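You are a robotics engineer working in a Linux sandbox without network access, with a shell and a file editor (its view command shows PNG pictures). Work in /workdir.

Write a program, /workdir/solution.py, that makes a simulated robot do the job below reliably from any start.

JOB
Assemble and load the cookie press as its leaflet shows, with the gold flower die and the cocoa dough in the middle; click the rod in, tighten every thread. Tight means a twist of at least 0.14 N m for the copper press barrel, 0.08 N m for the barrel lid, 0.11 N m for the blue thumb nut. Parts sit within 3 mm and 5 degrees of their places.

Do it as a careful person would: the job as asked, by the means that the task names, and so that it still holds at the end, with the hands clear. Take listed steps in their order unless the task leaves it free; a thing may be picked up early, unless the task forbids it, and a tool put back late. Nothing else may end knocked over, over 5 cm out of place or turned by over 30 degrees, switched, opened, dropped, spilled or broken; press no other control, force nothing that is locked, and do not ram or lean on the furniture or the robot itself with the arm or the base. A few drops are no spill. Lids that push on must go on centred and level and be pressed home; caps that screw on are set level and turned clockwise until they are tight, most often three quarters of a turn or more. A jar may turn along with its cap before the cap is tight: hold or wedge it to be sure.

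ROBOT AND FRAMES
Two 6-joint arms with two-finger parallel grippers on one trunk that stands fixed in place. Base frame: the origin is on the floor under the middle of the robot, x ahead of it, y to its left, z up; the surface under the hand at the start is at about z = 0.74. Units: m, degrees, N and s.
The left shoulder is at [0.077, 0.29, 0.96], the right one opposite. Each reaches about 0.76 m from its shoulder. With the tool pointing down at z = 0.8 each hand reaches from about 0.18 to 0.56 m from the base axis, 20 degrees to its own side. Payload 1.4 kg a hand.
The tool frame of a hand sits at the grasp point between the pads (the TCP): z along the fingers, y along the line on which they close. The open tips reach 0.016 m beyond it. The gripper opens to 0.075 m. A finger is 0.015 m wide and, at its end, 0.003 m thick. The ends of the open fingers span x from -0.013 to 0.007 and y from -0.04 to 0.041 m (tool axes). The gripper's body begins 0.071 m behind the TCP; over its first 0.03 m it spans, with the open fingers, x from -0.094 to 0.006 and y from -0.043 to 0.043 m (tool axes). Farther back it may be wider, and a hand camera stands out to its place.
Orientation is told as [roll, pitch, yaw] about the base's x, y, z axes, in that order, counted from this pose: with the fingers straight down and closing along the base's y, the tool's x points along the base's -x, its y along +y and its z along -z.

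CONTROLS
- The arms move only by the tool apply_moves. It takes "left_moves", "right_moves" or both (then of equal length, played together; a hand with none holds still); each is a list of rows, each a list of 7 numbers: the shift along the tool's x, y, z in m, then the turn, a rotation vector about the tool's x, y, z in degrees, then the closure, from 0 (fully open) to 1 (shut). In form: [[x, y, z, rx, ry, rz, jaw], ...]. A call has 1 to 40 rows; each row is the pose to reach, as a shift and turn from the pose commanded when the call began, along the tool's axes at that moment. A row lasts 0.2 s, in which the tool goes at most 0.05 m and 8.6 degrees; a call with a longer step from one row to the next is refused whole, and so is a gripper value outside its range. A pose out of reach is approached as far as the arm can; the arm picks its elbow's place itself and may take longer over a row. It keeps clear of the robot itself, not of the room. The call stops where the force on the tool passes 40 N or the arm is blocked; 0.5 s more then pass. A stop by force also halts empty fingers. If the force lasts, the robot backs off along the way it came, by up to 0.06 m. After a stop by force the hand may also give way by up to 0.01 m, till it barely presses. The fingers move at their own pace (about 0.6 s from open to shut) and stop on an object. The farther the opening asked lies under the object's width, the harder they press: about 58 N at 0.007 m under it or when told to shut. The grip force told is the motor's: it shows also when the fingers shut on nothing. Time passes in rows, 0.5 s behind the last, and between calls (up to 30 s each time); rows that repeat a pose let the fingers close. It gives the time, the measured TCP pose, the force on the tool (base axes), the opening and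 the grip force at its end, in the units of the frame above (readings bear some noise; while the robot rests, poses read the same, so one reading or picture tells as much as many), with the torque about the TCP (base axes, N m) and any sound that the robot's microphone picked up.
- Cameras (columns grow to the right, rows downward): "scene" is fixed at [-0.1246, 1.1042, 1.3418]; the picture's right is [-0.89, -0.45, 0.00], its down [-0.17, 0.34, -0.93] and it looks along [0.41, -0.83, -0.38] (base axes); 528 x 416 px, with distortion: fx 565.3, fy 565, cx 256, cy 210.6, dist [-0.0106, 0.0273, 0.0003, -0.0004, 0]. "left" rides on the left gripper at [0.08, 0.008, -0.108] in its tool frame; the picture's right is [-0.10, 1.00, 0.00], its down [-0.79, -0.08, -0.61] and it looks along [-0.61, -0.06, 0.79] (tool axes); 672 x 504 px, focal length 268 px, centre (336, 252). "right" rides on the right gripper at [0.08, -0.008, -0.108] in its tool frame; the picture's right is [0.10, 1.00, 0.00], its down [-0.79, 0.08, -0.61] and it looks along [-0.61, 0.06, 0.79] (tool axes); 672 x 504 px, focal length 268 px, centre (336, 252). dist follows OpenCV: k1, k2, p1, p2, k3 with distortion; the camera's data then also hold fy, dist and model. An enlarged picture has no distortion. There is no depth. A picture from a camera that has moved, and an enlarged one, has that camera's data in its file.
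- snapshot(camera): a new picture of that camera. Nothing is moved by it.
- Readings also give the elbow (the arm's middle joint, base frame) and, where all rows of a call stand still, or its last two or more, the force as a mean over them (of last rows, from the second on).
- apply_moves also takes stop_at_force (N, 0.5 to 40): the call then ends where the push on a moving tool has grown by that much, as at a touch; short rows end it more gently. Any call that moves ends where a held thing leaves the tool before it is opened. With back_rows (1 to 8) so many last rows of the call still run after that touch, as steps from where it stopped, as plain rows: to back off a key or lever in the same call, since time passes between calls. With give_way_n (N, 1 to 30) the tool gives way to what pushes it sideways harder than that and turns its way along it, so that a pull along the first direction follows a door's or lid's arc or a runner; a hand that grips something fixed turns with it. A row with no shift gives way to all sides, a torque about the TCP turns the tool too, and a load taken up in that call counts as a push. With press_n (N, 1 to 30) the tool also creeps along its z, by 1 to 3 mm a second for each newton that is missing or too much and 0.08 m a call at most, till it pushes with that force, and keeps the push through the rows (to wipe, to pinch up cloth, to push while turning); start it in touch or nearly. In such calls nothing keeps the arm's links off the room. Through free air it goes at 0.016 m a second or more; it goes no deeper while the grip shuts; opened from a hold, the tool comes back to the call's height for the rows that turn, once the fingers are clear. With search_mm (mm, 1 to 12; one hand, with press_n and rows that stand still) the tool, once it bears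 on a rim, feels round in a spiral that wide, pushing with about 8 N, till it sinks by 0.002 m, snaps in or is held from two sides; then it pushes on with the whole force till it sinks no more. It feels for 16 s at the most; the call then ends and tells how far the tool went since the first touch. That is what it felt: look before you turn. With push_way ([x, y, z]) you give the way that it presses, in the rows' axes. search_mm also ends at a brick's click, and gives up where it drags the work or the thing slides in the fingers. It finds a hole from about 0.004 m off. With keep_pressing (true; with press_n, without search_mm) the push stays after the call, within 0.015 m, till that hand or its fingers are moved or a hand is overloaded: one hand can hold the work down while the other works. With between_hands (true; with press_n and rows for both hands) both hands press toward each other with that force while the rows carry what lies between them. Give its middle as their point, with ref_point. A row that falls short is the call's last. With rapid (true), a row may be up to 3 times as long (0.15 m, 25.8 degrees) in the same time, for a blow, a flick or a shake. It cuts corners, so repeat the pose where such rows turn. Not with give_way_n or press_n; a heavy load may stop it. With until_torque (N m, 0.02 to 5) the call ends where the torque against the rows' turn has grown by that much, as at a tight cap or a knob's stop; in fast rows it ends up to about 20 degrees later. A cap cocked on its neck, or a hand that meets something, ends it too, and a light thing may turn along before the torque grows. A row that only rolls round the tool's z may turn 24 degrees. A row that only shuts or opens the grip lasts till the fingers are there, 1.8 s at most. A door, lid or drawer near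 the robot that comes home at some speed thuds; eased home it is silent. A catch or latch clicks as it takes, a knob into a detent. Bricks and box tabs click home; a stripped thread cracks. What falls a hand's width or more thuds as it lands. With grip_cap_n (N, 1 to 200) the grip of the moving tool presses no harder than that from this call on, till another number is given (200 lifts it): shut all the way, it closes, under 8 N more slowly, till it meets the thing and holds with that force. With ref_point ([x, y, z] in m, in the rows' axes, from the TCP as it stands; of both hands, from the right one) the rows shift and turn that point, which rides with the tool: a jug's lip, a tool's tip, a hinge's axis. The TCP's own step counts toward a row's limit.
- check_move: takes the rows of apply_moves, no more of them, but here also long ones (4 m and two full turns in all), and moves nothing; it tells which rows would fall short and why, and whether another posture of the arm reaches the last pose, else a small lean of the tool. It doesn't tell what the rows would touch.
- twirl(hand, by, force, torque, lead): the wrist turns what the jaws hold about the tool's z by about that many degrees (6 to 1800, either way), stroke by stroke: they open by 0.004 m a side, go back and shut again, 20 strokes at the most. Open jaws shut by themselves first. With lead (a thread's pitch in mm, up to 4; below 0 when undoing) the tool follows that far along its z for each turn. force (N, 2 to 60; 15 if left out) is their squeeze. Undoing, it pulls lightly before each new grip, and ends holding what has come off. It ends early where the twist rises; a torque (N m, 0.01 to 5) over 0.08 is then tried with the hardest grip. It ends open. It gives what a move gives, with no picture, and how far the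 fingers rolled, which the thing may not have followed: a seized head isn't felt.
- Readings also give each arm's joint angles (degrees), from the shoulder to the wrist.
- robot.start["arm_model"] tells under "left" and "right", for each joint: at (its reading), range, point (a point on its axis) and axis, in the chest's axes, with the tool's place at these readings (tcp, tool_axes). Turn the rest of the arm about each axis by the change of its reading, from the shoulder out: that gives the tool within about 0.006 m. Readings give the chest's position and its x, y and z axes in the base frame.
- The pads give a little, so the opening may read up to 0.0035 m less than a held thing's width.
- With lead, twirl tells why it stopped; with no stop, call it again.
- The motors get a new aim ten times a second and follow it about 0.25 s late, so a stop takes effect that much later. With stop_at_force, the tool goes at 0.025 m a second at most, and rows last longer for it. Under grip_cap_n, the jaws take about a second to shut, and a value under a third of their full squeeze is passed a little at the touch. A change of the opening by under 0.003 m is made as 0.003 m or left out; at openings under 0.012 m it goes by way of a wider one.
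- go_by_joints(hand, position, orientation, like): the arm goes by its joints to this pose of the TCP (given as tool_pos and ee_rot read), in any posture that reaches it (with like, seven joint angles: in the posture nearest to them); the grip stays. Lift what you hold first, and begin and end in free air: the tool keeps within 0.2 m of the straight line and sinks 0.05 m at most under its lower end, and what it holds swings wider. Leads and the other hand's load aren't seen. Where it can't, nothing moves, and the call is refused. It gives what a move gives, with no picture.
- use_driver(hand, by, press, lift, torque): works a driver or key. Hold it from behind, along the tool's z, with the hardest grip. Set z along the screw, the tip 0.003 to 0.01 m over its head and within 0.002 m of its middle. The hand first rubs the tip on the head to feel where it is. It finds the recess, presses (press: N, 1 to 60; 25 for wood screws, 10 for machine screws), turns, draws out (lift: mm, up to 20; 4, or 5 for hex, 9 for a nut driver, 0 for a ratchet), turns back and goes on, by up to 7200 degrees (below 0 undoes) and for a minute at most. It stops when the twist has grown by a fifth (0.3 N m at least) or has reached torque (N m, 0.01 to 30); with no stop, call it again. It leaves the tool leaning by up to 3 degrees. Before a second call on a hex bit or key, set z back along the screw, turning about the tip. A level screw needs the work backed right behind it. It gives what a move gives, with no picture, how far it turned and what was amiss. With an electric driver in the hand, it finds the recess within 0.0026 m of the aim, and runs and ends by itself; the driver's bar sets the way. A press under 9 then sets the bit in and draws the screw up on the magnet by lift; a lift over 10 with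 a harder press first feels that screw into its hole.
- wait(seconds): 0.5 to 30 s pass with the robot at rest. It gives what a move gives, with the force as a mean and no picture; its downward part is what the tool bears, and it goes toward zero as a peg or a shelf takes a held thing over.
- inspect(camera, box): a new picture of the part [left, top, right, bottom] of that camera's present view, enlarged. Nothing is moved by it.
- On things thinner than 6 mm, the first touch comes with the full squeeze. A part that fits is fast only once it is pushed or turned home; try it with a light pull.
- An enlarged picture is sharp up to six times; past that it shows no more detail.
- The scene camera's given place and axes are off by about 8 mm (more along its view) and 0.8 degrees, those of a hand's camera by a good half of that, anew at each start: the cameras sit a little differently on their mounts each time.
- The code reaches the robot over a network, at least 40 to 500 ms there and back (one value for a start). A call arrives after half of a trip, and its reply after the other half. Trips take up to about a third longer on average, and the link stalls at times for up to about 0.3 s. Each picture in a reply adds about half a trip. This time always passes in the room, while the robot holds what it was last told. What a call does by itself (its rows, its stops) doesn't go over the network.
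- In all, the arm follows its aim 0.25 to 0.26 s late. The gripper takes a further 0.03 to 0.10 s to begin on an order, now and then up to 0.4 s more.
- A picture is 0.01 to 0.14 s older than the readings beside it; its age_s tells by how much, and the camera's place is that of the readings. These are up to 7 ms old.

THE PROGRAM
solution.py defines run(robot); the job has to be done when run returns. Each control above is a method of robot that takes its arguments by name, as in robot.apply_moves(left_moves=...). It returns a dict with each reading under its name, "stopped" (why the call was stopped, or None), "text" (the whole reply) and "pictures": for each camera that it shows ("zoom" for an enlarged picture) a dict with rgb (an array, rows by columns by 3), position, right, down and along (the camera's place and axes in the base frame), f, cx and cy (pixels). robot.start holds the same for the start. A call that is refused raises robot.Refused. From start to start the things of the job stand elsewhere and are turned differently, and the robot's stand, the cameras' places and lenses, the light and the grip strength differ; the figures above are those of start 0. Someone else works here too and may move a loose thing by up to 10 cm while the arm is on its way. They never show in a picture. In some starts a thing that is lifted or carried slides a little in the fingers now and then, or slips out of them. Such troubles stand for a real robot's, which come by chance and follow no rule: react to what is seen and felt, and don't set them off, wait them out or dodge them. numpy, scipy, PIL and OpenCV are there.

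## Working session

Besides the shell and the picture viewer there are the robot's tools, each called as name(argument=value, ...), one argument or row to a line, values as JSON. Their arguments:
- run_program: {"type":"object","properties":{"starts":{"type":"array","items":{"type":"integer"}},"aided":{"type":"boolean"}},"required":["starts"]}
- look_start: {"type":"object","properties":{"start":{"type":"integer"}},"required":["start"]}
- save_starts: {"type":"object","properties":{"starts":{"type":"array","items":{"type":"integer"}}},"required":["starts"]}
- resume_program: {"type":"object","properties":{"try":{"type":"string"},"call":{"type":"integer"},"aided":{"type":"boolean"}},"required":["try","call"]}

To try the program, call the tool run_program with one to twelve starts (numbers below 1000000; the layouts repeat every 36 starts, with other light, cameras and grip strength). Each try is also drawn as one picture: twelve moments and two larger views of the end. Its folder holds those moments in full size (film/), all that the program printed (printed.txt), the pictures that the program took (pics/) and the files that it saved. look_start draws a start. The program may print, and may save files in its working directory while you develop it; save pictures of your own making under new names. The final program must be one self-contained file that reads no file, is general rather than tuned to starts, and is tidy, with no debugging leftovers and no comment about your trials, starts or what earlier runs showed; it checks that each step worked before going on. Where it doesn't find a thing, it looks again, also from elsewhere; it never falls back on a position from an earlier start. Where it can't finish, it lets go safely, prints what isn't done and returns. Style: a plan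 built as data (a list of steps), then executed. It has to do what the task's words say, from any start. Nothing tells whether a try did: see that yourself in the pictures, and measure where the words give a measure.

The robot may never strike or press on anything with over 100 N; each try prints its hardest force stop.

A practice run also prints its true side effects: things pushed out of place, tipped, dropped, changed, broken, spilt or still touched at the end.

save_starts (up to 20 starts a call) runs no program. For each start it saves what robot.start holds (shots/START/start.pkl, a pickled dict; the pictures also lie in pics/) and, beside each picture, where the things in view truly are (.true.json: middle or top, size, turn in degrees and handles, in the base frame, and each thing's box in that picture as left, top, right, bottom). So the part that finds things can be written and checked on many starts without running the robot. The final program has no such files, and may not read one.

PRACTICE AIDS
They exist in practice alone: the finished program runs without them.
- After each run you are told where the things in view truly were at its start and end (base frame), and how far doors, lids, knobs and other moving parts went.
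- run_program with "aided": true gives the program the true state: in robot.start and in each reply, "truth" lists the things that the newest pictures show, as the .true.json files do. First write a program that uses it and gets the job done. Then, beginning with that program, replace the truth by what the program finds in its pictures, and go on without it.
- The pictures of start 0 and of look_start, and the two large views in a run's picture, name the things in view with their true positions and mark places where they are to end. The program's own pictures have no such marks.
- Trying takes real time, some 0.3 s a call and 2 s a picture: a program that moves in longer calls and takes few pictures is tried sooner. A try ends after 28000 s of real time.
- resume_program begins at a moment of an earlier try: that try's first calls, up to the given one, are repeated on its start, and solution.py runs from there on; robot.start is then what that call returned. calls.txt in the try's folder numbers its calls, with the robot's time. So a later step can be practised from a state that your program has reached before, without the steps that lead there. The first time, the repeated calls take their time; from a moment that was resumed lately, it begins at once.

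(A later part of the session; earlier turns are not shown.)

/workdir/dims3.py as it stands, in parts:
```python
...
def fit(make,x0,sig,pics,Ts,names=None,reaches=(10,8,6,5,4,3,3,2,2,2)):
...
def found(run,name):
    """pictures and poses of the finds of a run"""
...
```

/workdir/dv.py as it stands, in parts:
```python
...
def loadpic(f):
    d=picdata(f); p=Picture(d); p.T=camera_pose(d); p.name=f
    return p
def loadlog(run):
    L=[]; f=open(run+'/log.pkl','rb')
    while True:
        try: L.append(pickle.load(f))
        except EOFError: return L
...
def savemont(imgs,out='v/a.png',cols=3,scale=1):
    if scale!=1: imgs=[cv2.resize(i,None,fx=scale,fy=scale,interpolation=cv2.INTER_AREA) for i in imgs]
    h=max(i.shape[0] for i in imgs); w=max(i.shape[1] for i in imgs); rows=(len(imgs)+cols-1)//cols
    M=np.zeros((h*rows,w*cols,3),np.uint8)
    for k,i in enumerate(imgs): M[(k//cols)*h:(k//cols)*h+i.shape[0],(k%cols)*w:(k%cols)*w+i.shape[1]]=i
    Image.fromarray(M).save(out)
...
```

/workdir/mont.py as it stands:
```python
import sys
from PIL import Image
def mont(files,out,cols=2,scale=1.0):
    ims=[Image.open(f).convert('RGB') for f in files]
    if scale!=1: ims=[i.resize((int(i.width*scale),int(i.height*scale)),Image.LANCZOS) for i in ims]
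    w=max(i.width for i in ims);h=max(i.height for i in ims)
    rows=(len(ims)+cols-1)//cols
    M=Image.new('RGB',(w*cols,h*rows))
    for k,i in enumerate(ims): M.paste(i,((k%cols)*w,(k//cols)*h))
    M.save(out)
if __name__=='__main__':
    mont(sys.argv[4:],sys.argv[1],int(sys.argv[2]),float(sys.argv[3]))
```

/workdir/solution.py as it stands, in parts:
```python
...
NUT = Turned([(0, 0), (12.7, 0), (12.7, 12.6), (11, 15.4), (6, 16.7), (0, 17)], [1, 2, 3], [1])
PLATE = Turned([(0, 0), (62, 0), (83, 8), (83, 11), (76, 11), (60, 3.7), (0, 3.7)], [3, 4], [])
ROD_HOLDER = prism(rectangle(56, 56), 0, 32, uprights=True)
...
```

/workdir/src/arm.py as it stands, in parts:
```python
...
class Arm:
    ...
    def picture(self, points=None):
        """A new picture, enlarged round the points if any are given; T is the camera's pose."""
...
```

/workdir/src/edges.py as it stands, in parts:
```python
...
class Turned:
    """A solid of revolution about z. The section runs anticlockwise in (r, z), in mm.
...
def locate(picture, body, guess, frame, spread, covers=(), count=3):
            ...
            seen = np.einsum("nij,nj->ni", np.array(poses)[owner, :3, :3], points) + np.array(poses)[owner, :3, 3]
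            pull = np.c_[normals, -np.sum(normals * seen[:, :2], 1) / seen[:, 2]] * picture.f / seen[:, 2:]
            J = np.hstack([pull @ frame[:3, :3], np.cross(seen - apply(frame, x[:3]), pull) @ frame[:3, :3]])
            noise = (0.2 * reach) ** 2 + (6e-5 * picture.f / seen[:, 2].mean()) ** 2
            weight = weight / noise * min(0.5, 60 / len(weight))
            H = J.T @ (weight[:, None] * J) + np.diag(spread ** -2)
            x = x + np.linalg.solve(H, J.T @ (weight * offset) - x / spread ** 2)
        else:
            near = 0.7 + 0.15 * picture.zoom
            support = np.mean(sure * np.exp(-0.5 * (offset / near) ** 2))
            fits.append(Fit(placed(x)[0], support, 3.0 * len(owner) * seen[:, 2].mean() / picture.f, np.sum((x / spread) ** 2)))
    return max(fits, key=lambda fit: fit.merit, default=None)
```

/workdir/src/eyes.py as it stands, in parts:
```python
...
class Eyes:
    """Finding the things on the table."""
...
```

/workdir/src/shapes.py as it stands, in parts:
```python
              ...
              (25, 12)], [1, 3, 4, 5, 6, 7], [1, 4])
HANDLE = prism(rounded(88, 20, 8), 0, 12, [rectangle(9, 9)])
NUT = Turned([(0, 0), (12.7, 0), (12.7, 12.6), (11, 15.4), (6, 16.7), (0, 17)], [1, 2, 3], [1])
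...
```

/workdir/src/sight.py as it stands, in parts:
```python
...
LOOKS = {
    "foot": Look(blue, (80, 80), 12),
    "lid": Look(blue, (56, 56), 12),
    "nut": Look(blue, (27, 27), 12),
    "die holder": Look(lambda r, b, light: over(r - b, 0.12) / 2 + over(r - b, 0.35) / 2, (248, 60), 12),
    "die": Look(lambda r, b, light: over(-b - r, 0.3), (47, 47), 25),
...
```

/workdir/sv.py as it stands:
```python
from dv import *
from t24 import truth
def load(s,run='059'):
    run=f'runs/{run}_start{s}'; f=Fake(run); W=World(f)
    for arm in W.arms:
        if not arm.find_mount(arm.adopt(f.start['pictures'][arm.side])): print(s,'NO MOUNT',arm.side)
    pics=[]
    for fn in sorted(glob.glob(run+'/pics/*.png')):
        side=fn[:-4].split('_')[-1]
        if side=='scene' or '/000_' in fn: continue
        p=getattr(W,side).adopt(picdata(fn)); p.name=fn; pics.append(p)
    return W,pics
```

View /workdir/v/a.png

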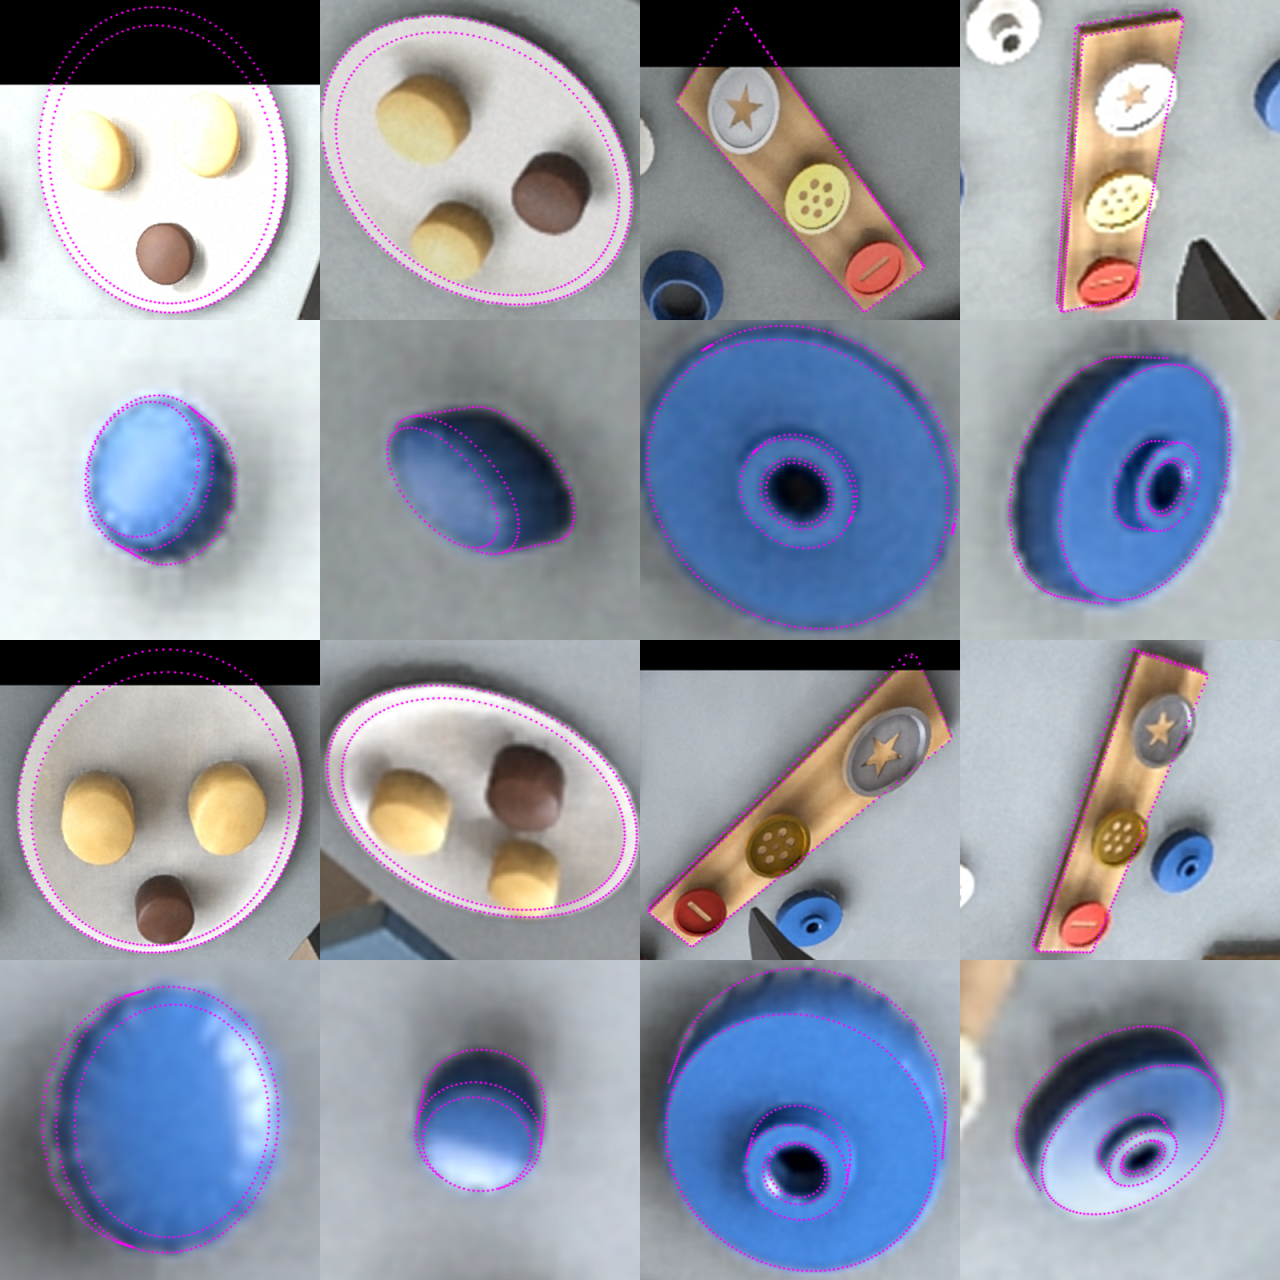

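```bash
cd /workdir && sed -i 's/(60, 3.7), (0, 3.7)\], \[3, 4\], \[\])/(60, 3.7), (0, 3.7)], [3], [])/' src/shapes.py
cat dims3.py t20.py; python3 - <<'E'
from dv import *
for r in ('044','052','053','051'):
    print(r,[(e[3]['n'],e[3]['name'],round(e[3]['support'] or 0,2)) for e in loadlog(f'runs/{r}_start0') if e[1]=='note' and e[2]=='find'])
E
```

```text
from dv import *
def fit(make,x0,sig,pics,Ts,names=None,reaches=(10,8,6,5,4,3,3,2,2,2)):
    x0=np.array(x0,float); x=x0.copy(); sig=np.array(sig,float)
    T00=list(Ts)
    R0=[T[:3,:3] for T in Ts]
    nv=len(pics); nx=len(x)
    for reach in reaches:
        H=np.zeros((nx+6*nv,)*2); b=np.zeros(nx+6*nv); res=[]
        for v,(p,T) in enumerate(zip(pics,Ts)):
            sh=make(x); eye=inv(T)[:3,3]; sp=3*T[2,3]/p.f
            P,t,g=sh.outline(eye,sp); keep=p.shows(p.project(apply(T,P)))&~sh.hides(P,eye)
            o=np.zeros(keep.sum(),int); px,n=edge_pixels(p,[T],o,P[keep],t[keep]); off,w=nearest_edges(p,px,n,reach)
            w=w/(1+(off/(0.3*reach))**2); J=np.zeros((len(px),nx+6*nv))
            for k in range(nx):
                x2=x.copy(); x2[k]+=1e-5; P2=make(x2).outline(eye,sp)[0]
                if len(P2)!=len(P): x2[k]-=2e-5; P2=2*P-make(x2).outline(eye,sp)[0]
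                J[:,k]=((p.project(apply(T,P2[keep]))-px)*n).sum(1)/1e-5
            for k in range(6):
                e=np.zeros(6); e[k]=1e-6; J[:,nx+6*v+k]=((p.project(apply(T@pose(e[:3],rot(e[3:])),P[keep]))-px)*n).sum(1)/1e-6
            H+=J.T@(w[:,None]*J)/4; b+=J.T@(w*off)/4
            i=nx+6*v+3; H[i:i+3,i:i+3]+=np.eye(3)/0.05**2; b[i:i+3]-=rotvec(R0[v].T@T[:3,:3])/0.05**2
            res.append({int(k):(round(float(np.average(np.abs(off[g[keep]==k]),weights=w[g[keep]==k]+1e-9)),1),round(float(w[g[keep]==k].mean()),1)) for k in np.unique(g[keep])})
        H[:nx,:nx]+=np.diag(1/sig**2); b[:nx]-=(x-x0)/sig**2
        d=np.linalg.solve(H,b); x+=d[:nx]
        Ts=[T@pose(d[nx+6*v:nx+6*v+3],rot(d[nx+6*v+3:nx+6*v+6])) for v,T in enumerate(Ts)]
    print('x',x,'\n sd',np.sqrt(np.diag(np.linalg.inv(H))[:nx]))
    for r,T,p,T0 in zip(res,Ts,pics,T00): print('  ',r,'dist ratio %.3f'%(np.linalg.norm(T[:3,3])/np.linalg.norm(T0[:3,3])))
    return [draw(p,[(make(x),T)]) for p,T in zip(pics,Ts)]

def found(run,name):
    """pictures and poses of the finds of a run"""
    L=loadlog(run); ns=[n for n,nm,kw,r in L if nm=='inspect' or (nm=='snapshot' and kw['camera']!='scene')]
    files=sorted([f for f in glob.glob(run+'/pics/*.png') if 'scene' not in f and '/000_' not in f],key=lambda f:int(os.path.basename(f).split('_')[0]))
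    files=files[-len(ns):]; out={}
    for n,nm,kw,r in L:
        if nm=='note' and kw=='find' and r['name']==name and r['T'] is not None: out[r['n']]=(files[ns.index(r['n'])],inv(r['C'])@r['T'])
    return out
from dims3 import *
class Multi:
    def __init__(s,shapes,cover=None): s.shapes=shapes
    def outline(s,eye,sp):
        o=[sh.outline(eye,sp) for sh in s.shapes]
        return np.vstack([a[0] for a in o]),np.vstack([a[1] for a in o]),np.concatenate([a[2]+1000*k for k,a in enumerate(o)])
    def hides(s,P,eye): return np.any([sh.hides(P,eye) for sh in s.shapes],0)
def rod(x):
    r,z1,a,z2,b,z3,rs,z4,rt=x
    lo,hi,top=[np.c_[rectangle(w,w),np.full(4,z)] for w,z in((a,z1),(a,z2),(b,z3))]
    sq=Block(np.vstack([lo,hi,top]),list(zip(lo,hi))+list(zip(hi,top))+list(zip(hi,np.roll(hi,1,0))))
    return Multi([Turned([(0,0),(r,0),(r,z1),(0,z1)],[1,2],[1]),sq,Turned([(0,z3),(rs,z3),(rs,z4),(rt,94),(0,94)],[3],[1,2])])
F=found('runs/037_start0','rod'); print({k:v[0] for k,v in F.items()})
H=loadstate('runs/037_start0/state_rodover.pkl'); W=H.world; arm=W.left
pics=[];Ts=[]
for k in (304,316,318,325,338):
    p=loadpic(F[k][0]); T=F[k][1]
    if k==338:
        T=T@pose([0,0,-0.026]); f=locate(p,[(s,np.eye(4)) for s in rod([5,72,7,82,4.3,84,2.9,92.5,2]).shapes],T,T,[.004,.004,.004,.02,.02,.2]); T=f.T; print(f.support)
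    best=max((locate(p,[(s,np.eye(4)) for s in rod([5,72,7,82,4.3,84,2.9,92.5,2]).shapes],T@pose(axes=rot(UP*a)),T,[.001,.001,.001,.01,.01,.15]) for a in np.radians(range(0,90,15))),key=lambda f:f.support)
    print(k,best.support,np.degrees(rotvec(T[:3,:3].T@best.T[:3,:3])))
    if k in(304,316): # mask holder
        y=p.project(apply(best.T,[0,0,0.027]))[1]; p.blocked[:int(y)]=True
    if k==338: p.blocked[:90]=True
    pics.append(p);Ts.append(best.T)
im=fit(rod,[5,72,7,82,4.3,84,2.9,92.5,2],[.1,2,.5,2,1,2,.5,1,.5],pics,Ts,reaches=(5,4,4,3,3,2,2,2))
savemont([cv2.resize(i[150:,200:470],None,fx=1.5,fy=1.5) for i in (im[0],im[2],im[4])],'v/a.png',3)
044 [(391, 'lid', np.float64(0.82)), (402, 'lid', np.float64(0.64)), (404, 'lid', np.float64(0.76)), (405, 'foot', np.float64(0.92)), (406, 'rod', np.float64(0.94))]
052 [(567, 'foot', np.float64(0.86)), (568, 'handle', np.float64(0.85)), (578, 'nut', np.float64(0.4)), (587, 'nut', np.float64(0.38)), (587, 'nut', np.float64(0.33)), (588, 'rod', np.float64(0.83)), (604, 'nut', np.float64(0.45))]
053 [(606, 'handle', np.float64(0.87)), (609, 'foot', np.float64(0.63)), (611, 'foot', np.float64(0.63))]
051 [(530, 'foot', np.float64(0.83)), (532, 'handle', np.float64(0.84)), (543, 'handle', np.float64(0.75)), (544, 'rod', np.float64(0.9)), (565, 'handle', np.float64(0.84))]
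```

```bash
cd /workdir && python3 mont.py v/a.png 3 0.75 runs/052_start0/fit_578.jpg runs/052_start0/fit_587.jpg runs/052_start0/fit_604.jpg runs/044_start0/fit_391.jpg runs/044_start0/fit_402.jpg runs/053_start0/fit_611.jpg
```

```text
(no output)
```

View /workdir/v/a.png

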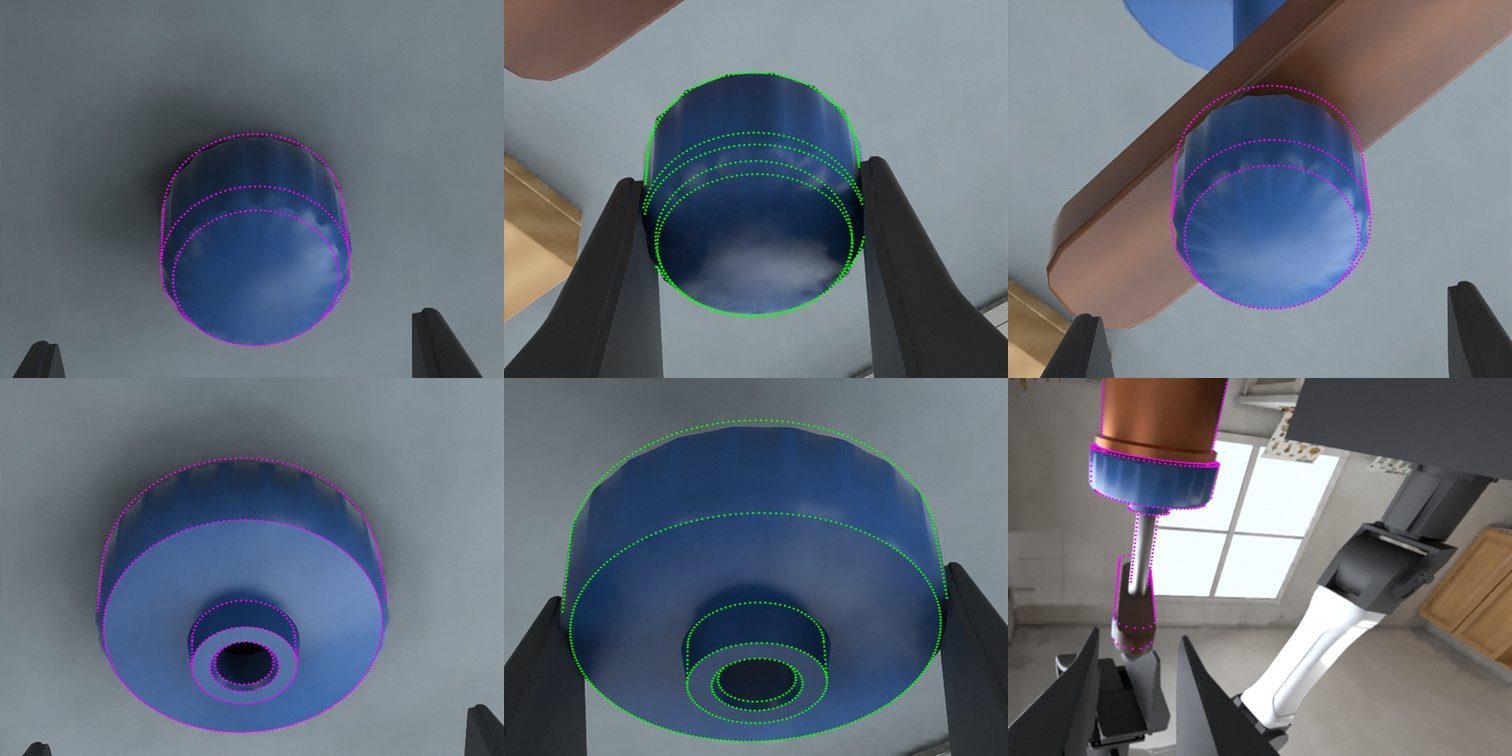

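```bash
cd /workdir && cat > t35.py <<'E'
from dims3 import *
def nut(x):
    rb,z0,z1,r2,z2,r3,z3=x
    return Turned([(0,0),(rb,0),(12.6,z0),(12.6,z1),(r2,z2),(r3,z3),(0,17)],[],[2],soft=[1,2,3,4,5])
class Hard(Turned): pass
F=found('runs/052_start0','nut'); pics=[loadpic(F[k][0]) for k in (578,587,604)]; Ts=[F[k][1] for k in (578,587,604)]
def safe(make):
    ref={}
    def m(x):
        sh=make(x); base=make(np.round(x,3)); o=sh.outline
        return sh
    return m
im=fit(nut,[11.5,1.2,13,11,15.6,6,16.8],[.5,.3,.7,.7,.5,.1,.1],pics,Ts,reaches=(10,8,6,5,4,4,3,3))
def lid(x):
    rb,z0,z1,r2,z2,rc,zc,rh=x
    return Turned([(25,0),(rb,0),(28.2,z0),(28.2,z1),(r2,z2),(rc,z2),(rc,zc),(rh,zc),(5.6,zc-1),(5.6,12),(25,12)],[4,6,7,8],[2,5],soft=[1,2,3])
F=found('runs/044_start0','lid'); pics=[loadpic(F[k][0]) for k in (391,402,404)]; Ts=[F[k][1] for k in (391,402,404)]
im+=fit(lid,[27.2,1,14,26.9,15.4,10,22.4,6.5],[.5,.3,.5,.5,.5,.3,.3,.3],pics,Ts,reaches=(8,6,5,4,4,3,3))
savemont(im,cols=3,scale=0.7)
E
python3 t35.py
```

```text
x [11.5   1.59 12.73 11.55 14.66  6.   16.8 ] 
 sd [0.5  0.25 0.26 0.16 0.31 0.1  0.1 ]
   {2: (0.7, 0.5), 3: (0.7, 0.4), 4: (0.2, 1.0), 102: (0.6, 0.5)} dist ratio 0.989
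   {2: (0.6, 0.5), 3: (0.9, 0.3), 4: (0.3, 0.8), 102: (0.5, 0.5)} dist ratio 0.982
   {2: (0.8, 0.4), 3: (0.8, 0.4), 4: (0.2, 0.9), 102: (0.7, 0.5)} dist ratio 1.008
x [26.96  1.54 12.73 26.7  15.35  9.92 22.27  6.47] 
 sd [0.15 0.18 0.2  0.03 0.18 0.02 0.18 0.02]
   {2: (0.5, 0.6), 3: (0.5, 0.7), 4: (0.1, 0.9), 6: (0.1, 1.0), 7: (0.2, 0.9), 8: (0.2, 0.9), 102: (0.5, 0.6), 105: (0.9, 0.2)} dist ratio 0.993
   {1: (0.5, 0.7), 2: (0.6, 0.6), 3: (0.7, 0.4), 4: (0.1, 0.8), 6: (0.2, 0.8), 7: (0.1, 1.0), 8: (0.2, 0.9), 102: (0.6, 0.6), 105: (1.4, 0.1)} dist ratio 0.992
   {1: (0.3, 0.9), 2: (0.4, 0.8), 3: (0.6, 0.6), 4: (0.1, 0.9), 6: (0.2, 0.9), 7: (0.2, 0.9), 8: (0.2, 0.9), 102: (0.4, 0.7), 105: (1.5, 0.2)} dist ratio 0.993
```

View /workdir/v/a.png

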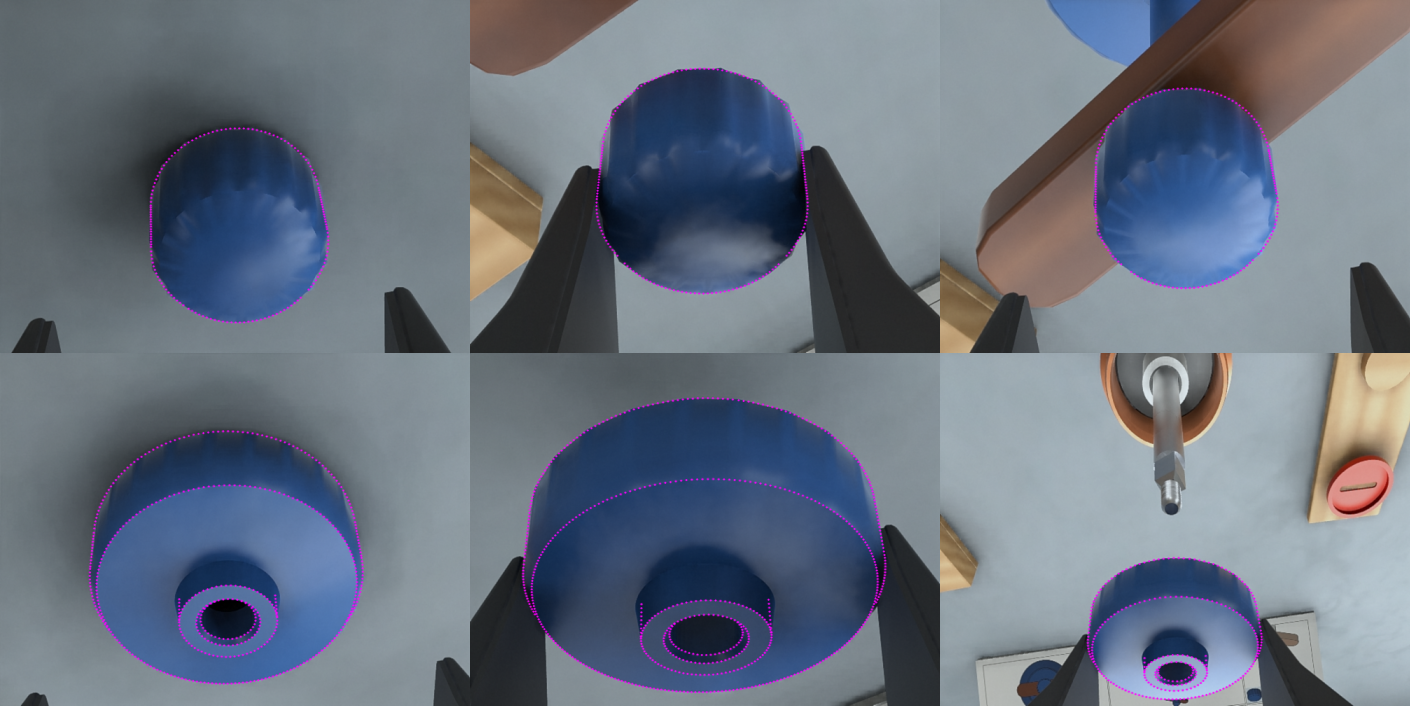

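```bash
cd /workdir && python3 - <<'E'
s=open('/workdir/src/shapes.py').read()
a=s.index('LID = '); b=s.index('HANDLE = ')
s=s[:a]+'''LID = Turned([(25, 0), (27, 0), (28.2, 1.5), (28.2, 12.8), (26.7, 15.4), (10.9, 15.4), (9.9, 22.3), (6.5, 22.3), (5.6, 21.3),
              (5.6, 12), (25, 12)], [4, 5, 6, 7, 8], [2], soft=[1, 2, 3])
'''+s[b:]
a=s.index('NUT = '); b=s.index('PLATE = ')
s=s[:a]+'''NUT = Turned([(0, 0), (11.5, 0), (12.6, 1.5), (12.6, 12.7), (11.5, 14.7), (6, 16.8), (0, 17)], [], [2], soft=[1, 2, 3, 4, 5])
'''+s[b:]
open('/workdir/src/shapes.py','w').write(s)
s=open('/workdir/src/edges.py').read()
s=s.replace("near = 0.7 + 0.15 * picture.zoom","near = math.hypot(0.85, 1.8e-4 * picture.f / seen[:, 2].mean())")
open('/workdir/src/edges.py','w').write(s)
E
cat > t36.py <<'E'
from dv import *
for s in range(1,13):
    L=loadlog(f'runs/059_start{s}'); out=[]
    for side in ('left','right'):
        S=[e[3] for e in L if e[1]=='note' and e[2]=='send' and e[3]['side']==side]
        F=np.array([x['force'] for x in S]); T=np.array([x['torque'] for x in S]); d=np.array([(x['aims'][-1]-x['q1'])*np.sign(x['aims'][-1]-x['q0']) for x in S])
        out.append('F %s Tz %.2f fr %s'%(np.sqrt((F**2).mean(0)).round(1),np.sqrt((T[:,2]**2).mean()),np.degrees(np.median(d,0)).round(1)))
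    print(s,*out)
print([e[3]['text'] for e in L if e[1]=='apply_moves'][5])
E
python3 t36.py; python3 t32.py 1 2 3 4 5 6 > /tmp/a.txt & cd /workdir; python3 t32.py 7 8 9 10 11 12; wait; cat /tmp/a.txt
```

```text
1 F [2.2 1.  1.4] Tz 0.03 fr [0.3 0.6 0.5 0.2 0.5 0.3] F [2.2 1.7 1.5] Tz 0.03 fr [0.2 0.7 0.7 0.3 0.5 0.4]
2 F [2.2 1.3 1.5] Tz 0.03 fr [0.2 0.4 0.5 0.3 0.4 0.2] F [2.2 2.2 1.4] Tz 0.02 fr [0.3 0.7 0.6 0.3 0.3 0.3]
3 F [2.7 1.1 1.3] Tz 0.03 fr [0.3 0.7 0.4 0.3 0.4 0.3] F [2.3 1.8 1.6] Tz 0.03 fr [0.2 0.6 0.5 0.3 0.4 0.4]
4 F [2.7 1.6 1.4] Tz 0.03 fr [0.3 0.5 0.4 0.2 0.3 0.3] F [1.9 1.5 1.4] Tz 0.03 fr [0.3 0.5 0.5 0.2 0.4 0.4]
5 F [2.2 1.  1.7] Tz 0.03 fr [0.3 0.5 0.5 0.2 0.5 0.3] F [2.6 1.8 1.5] Tz 0.03 fr [0.3 0.7 0.4 0.4 0.4 0.3]
6 F [2.2 1.1 1.5] Tz 0.03 fr [0.3 0.6 0.4 0.2 0.4 0.3] F [2.9 2.3 1.7] Tz 0.02 fr [0.2 0.6 0.4 0.3 0.4 0.4]
7 F [2.1 1.1 1.3] Tz 0.03 fr [0.2 0.6 0.4 0.2 0.3 0.4] F [1.8 1.7 1.6] Tz 0.03 fr [0.3 0.7 0.6 0.2 0.4 0.4]
8 F [3.  1.3 1.8] Tz 0.03 fr [0.3 0.6 0.5 0.1 0.4 0.3] F [2.8 2.2 1.5] Tz 0.03 fr [0.3 0.6 0.4 0.2 0.4 0.2]
9 F [1.8 1.1 1.5] Tz 0.04 fr [0.4 0.5 0.6 0.1 0.5 0.5] F [2.  1.7 1.3] Tz 0.03 fr [0.2 0.6 0.5 0.3 0.4 0.2]
10 F [2.1 0.5 1.5] Tz 0.03 fr [0.3 0.4 0.4 0.3 0.4 0.5] F [2.1 1.5 1.3] Tz 0.03 fr [0.2 0.5 0.4 0.2 0.5 0.4]
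11 F [2.6 0.9 1.8] Tz 0.04 fr [0.3 0.6 0.5 0.3 0.4 0.4] F [2.  1.5 1.3] Tz 0.03 fr [0.2 0.6 0.5 0.3 0.4 0.4]
12 F [2.3 1.  1.4] Tz 0.03 fr [0.3 0.7 0.5 0.2 0.4 0.4] F [2.3 2.  1.3] Tz 0.04 fr [0.3 0.6 0.2 0.2 0.4 0.2]
t: 25.8
left_tool_pos: [0.2851, 0.4054, 0.9808]
left_ee_rot: [0.5, -0.1, 25.2]
left_ft_force: [1.1, 0.4, -0.2]
left_torque: [-0.03, 0.04, 0.02]
left_width: 0.075
left_grasp_force: 0.1
left_joint angles: [-24.8, 4.3, 0.0, 99.9, 75.6, 90.5, 0.4]
left_elbow: [0.0959, 0.3169, 1.2229]
right_tool_pos: [0.3595, 0.0467, 1.0547]
right_ee_rot: [23.5, -8.5, 4.5]
right_ft_force: [-2.9, -3.6, -2.9]
right_torque: [-0.04, -0.05, 0.03]
right_width: 0.075
right_grasp_force: 0.1
right_joint angles: [40.9, 36.6, 0.0, 41.5, 81.0, 76.1, 37.2]
right_elbow: [0.194, -0.1838, 1.1719]
right joints allow a turn about the tool's z of: [80.0, -160.0]
chest position: [0.0001, -0.0, 0.96]
chest axes: [[1.0, 0.0, 0.0], [0.0, 1.0, 0.0], [0.0, 0.0, 1.0]]
7 14s [] {} {'barrel': 0, 'rod holder': 0, 'handle': -1} [ 5. -2.] [-1.3  0.6 -1.4  1.6 -0.5 -0.8]
8 14s [] {'plate': 2} {'barrel': 1, 'rod holder': 0, 'handle': 0} [-9. -2.] [-0.8  0.8 -1.1  3.6 -2.5 -3.7]
9 12s [] {} {'barrel': 0, 'rod holder': 1, 'handle': 0} [-5. -3.] [-0.3  0.5 -0.8  2.  -0.2 -0.3]
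10 13s [] {'die holder': 2, 'die': 2, 'other die': 2, 'barrel': 2} {'barrel': 0, 'rod holder': 0, 'handle': 0} [15.  2.] [ 3.6  0.9 -1.5 -5.6  3.6  5.1]
11 12s [] {'barrel': 3} {'barrel': -5, 'rod holder': 0, 'handle': 1} [-4.  3.] [ 0.5  0.6 -1.3  0.8 -1.3  1.5]
12 13s [] {} {'barrel': 0, 'rod holder': -2, 'handle': -1} [-5. -0.] [-0.4  1.1 -0.8  2.   0.4 -0.9]
1 13s [] {'plate': 2} {'barrel': 178, 'rod holder': 0, 'handle': 0} [ 4. -0.] [-0.   0.7 -1.1 -0.4 -1.  -0.7]
2 14s [] {'plate': 2, 'barrel': 3} {'barrel': 0, 'handle': 1} [-3.  4.] [ 1.4  0.6 -1.4 -0.2 -0.5 -0.8]
3 13s [] {'plate': 2} {'barrel': 0, 'handle': 1} [-3. -1.] [-0.1  0.7 -1.1  2.   0.2  0.4]
4 12s [] {} {'barrel': 0, 'rod holder': 0, 'handle': 0} [-2.  1.] [-0.5  0.3 -1.   2.4  1.  -3.5]
5 10s [] {} {'barrel': 0, 'handle': 0} [-4.  0.] [ 0.8  0.6 -0.8  0.9  0.6 -3.1]
6 13s [] {'piston': 2} {'barrel': -5, 'rod holder': 0, 'handle': 0} [-21.  -2.] [-0.6  0.4 -0.9  6.6  0.   1.6]
```

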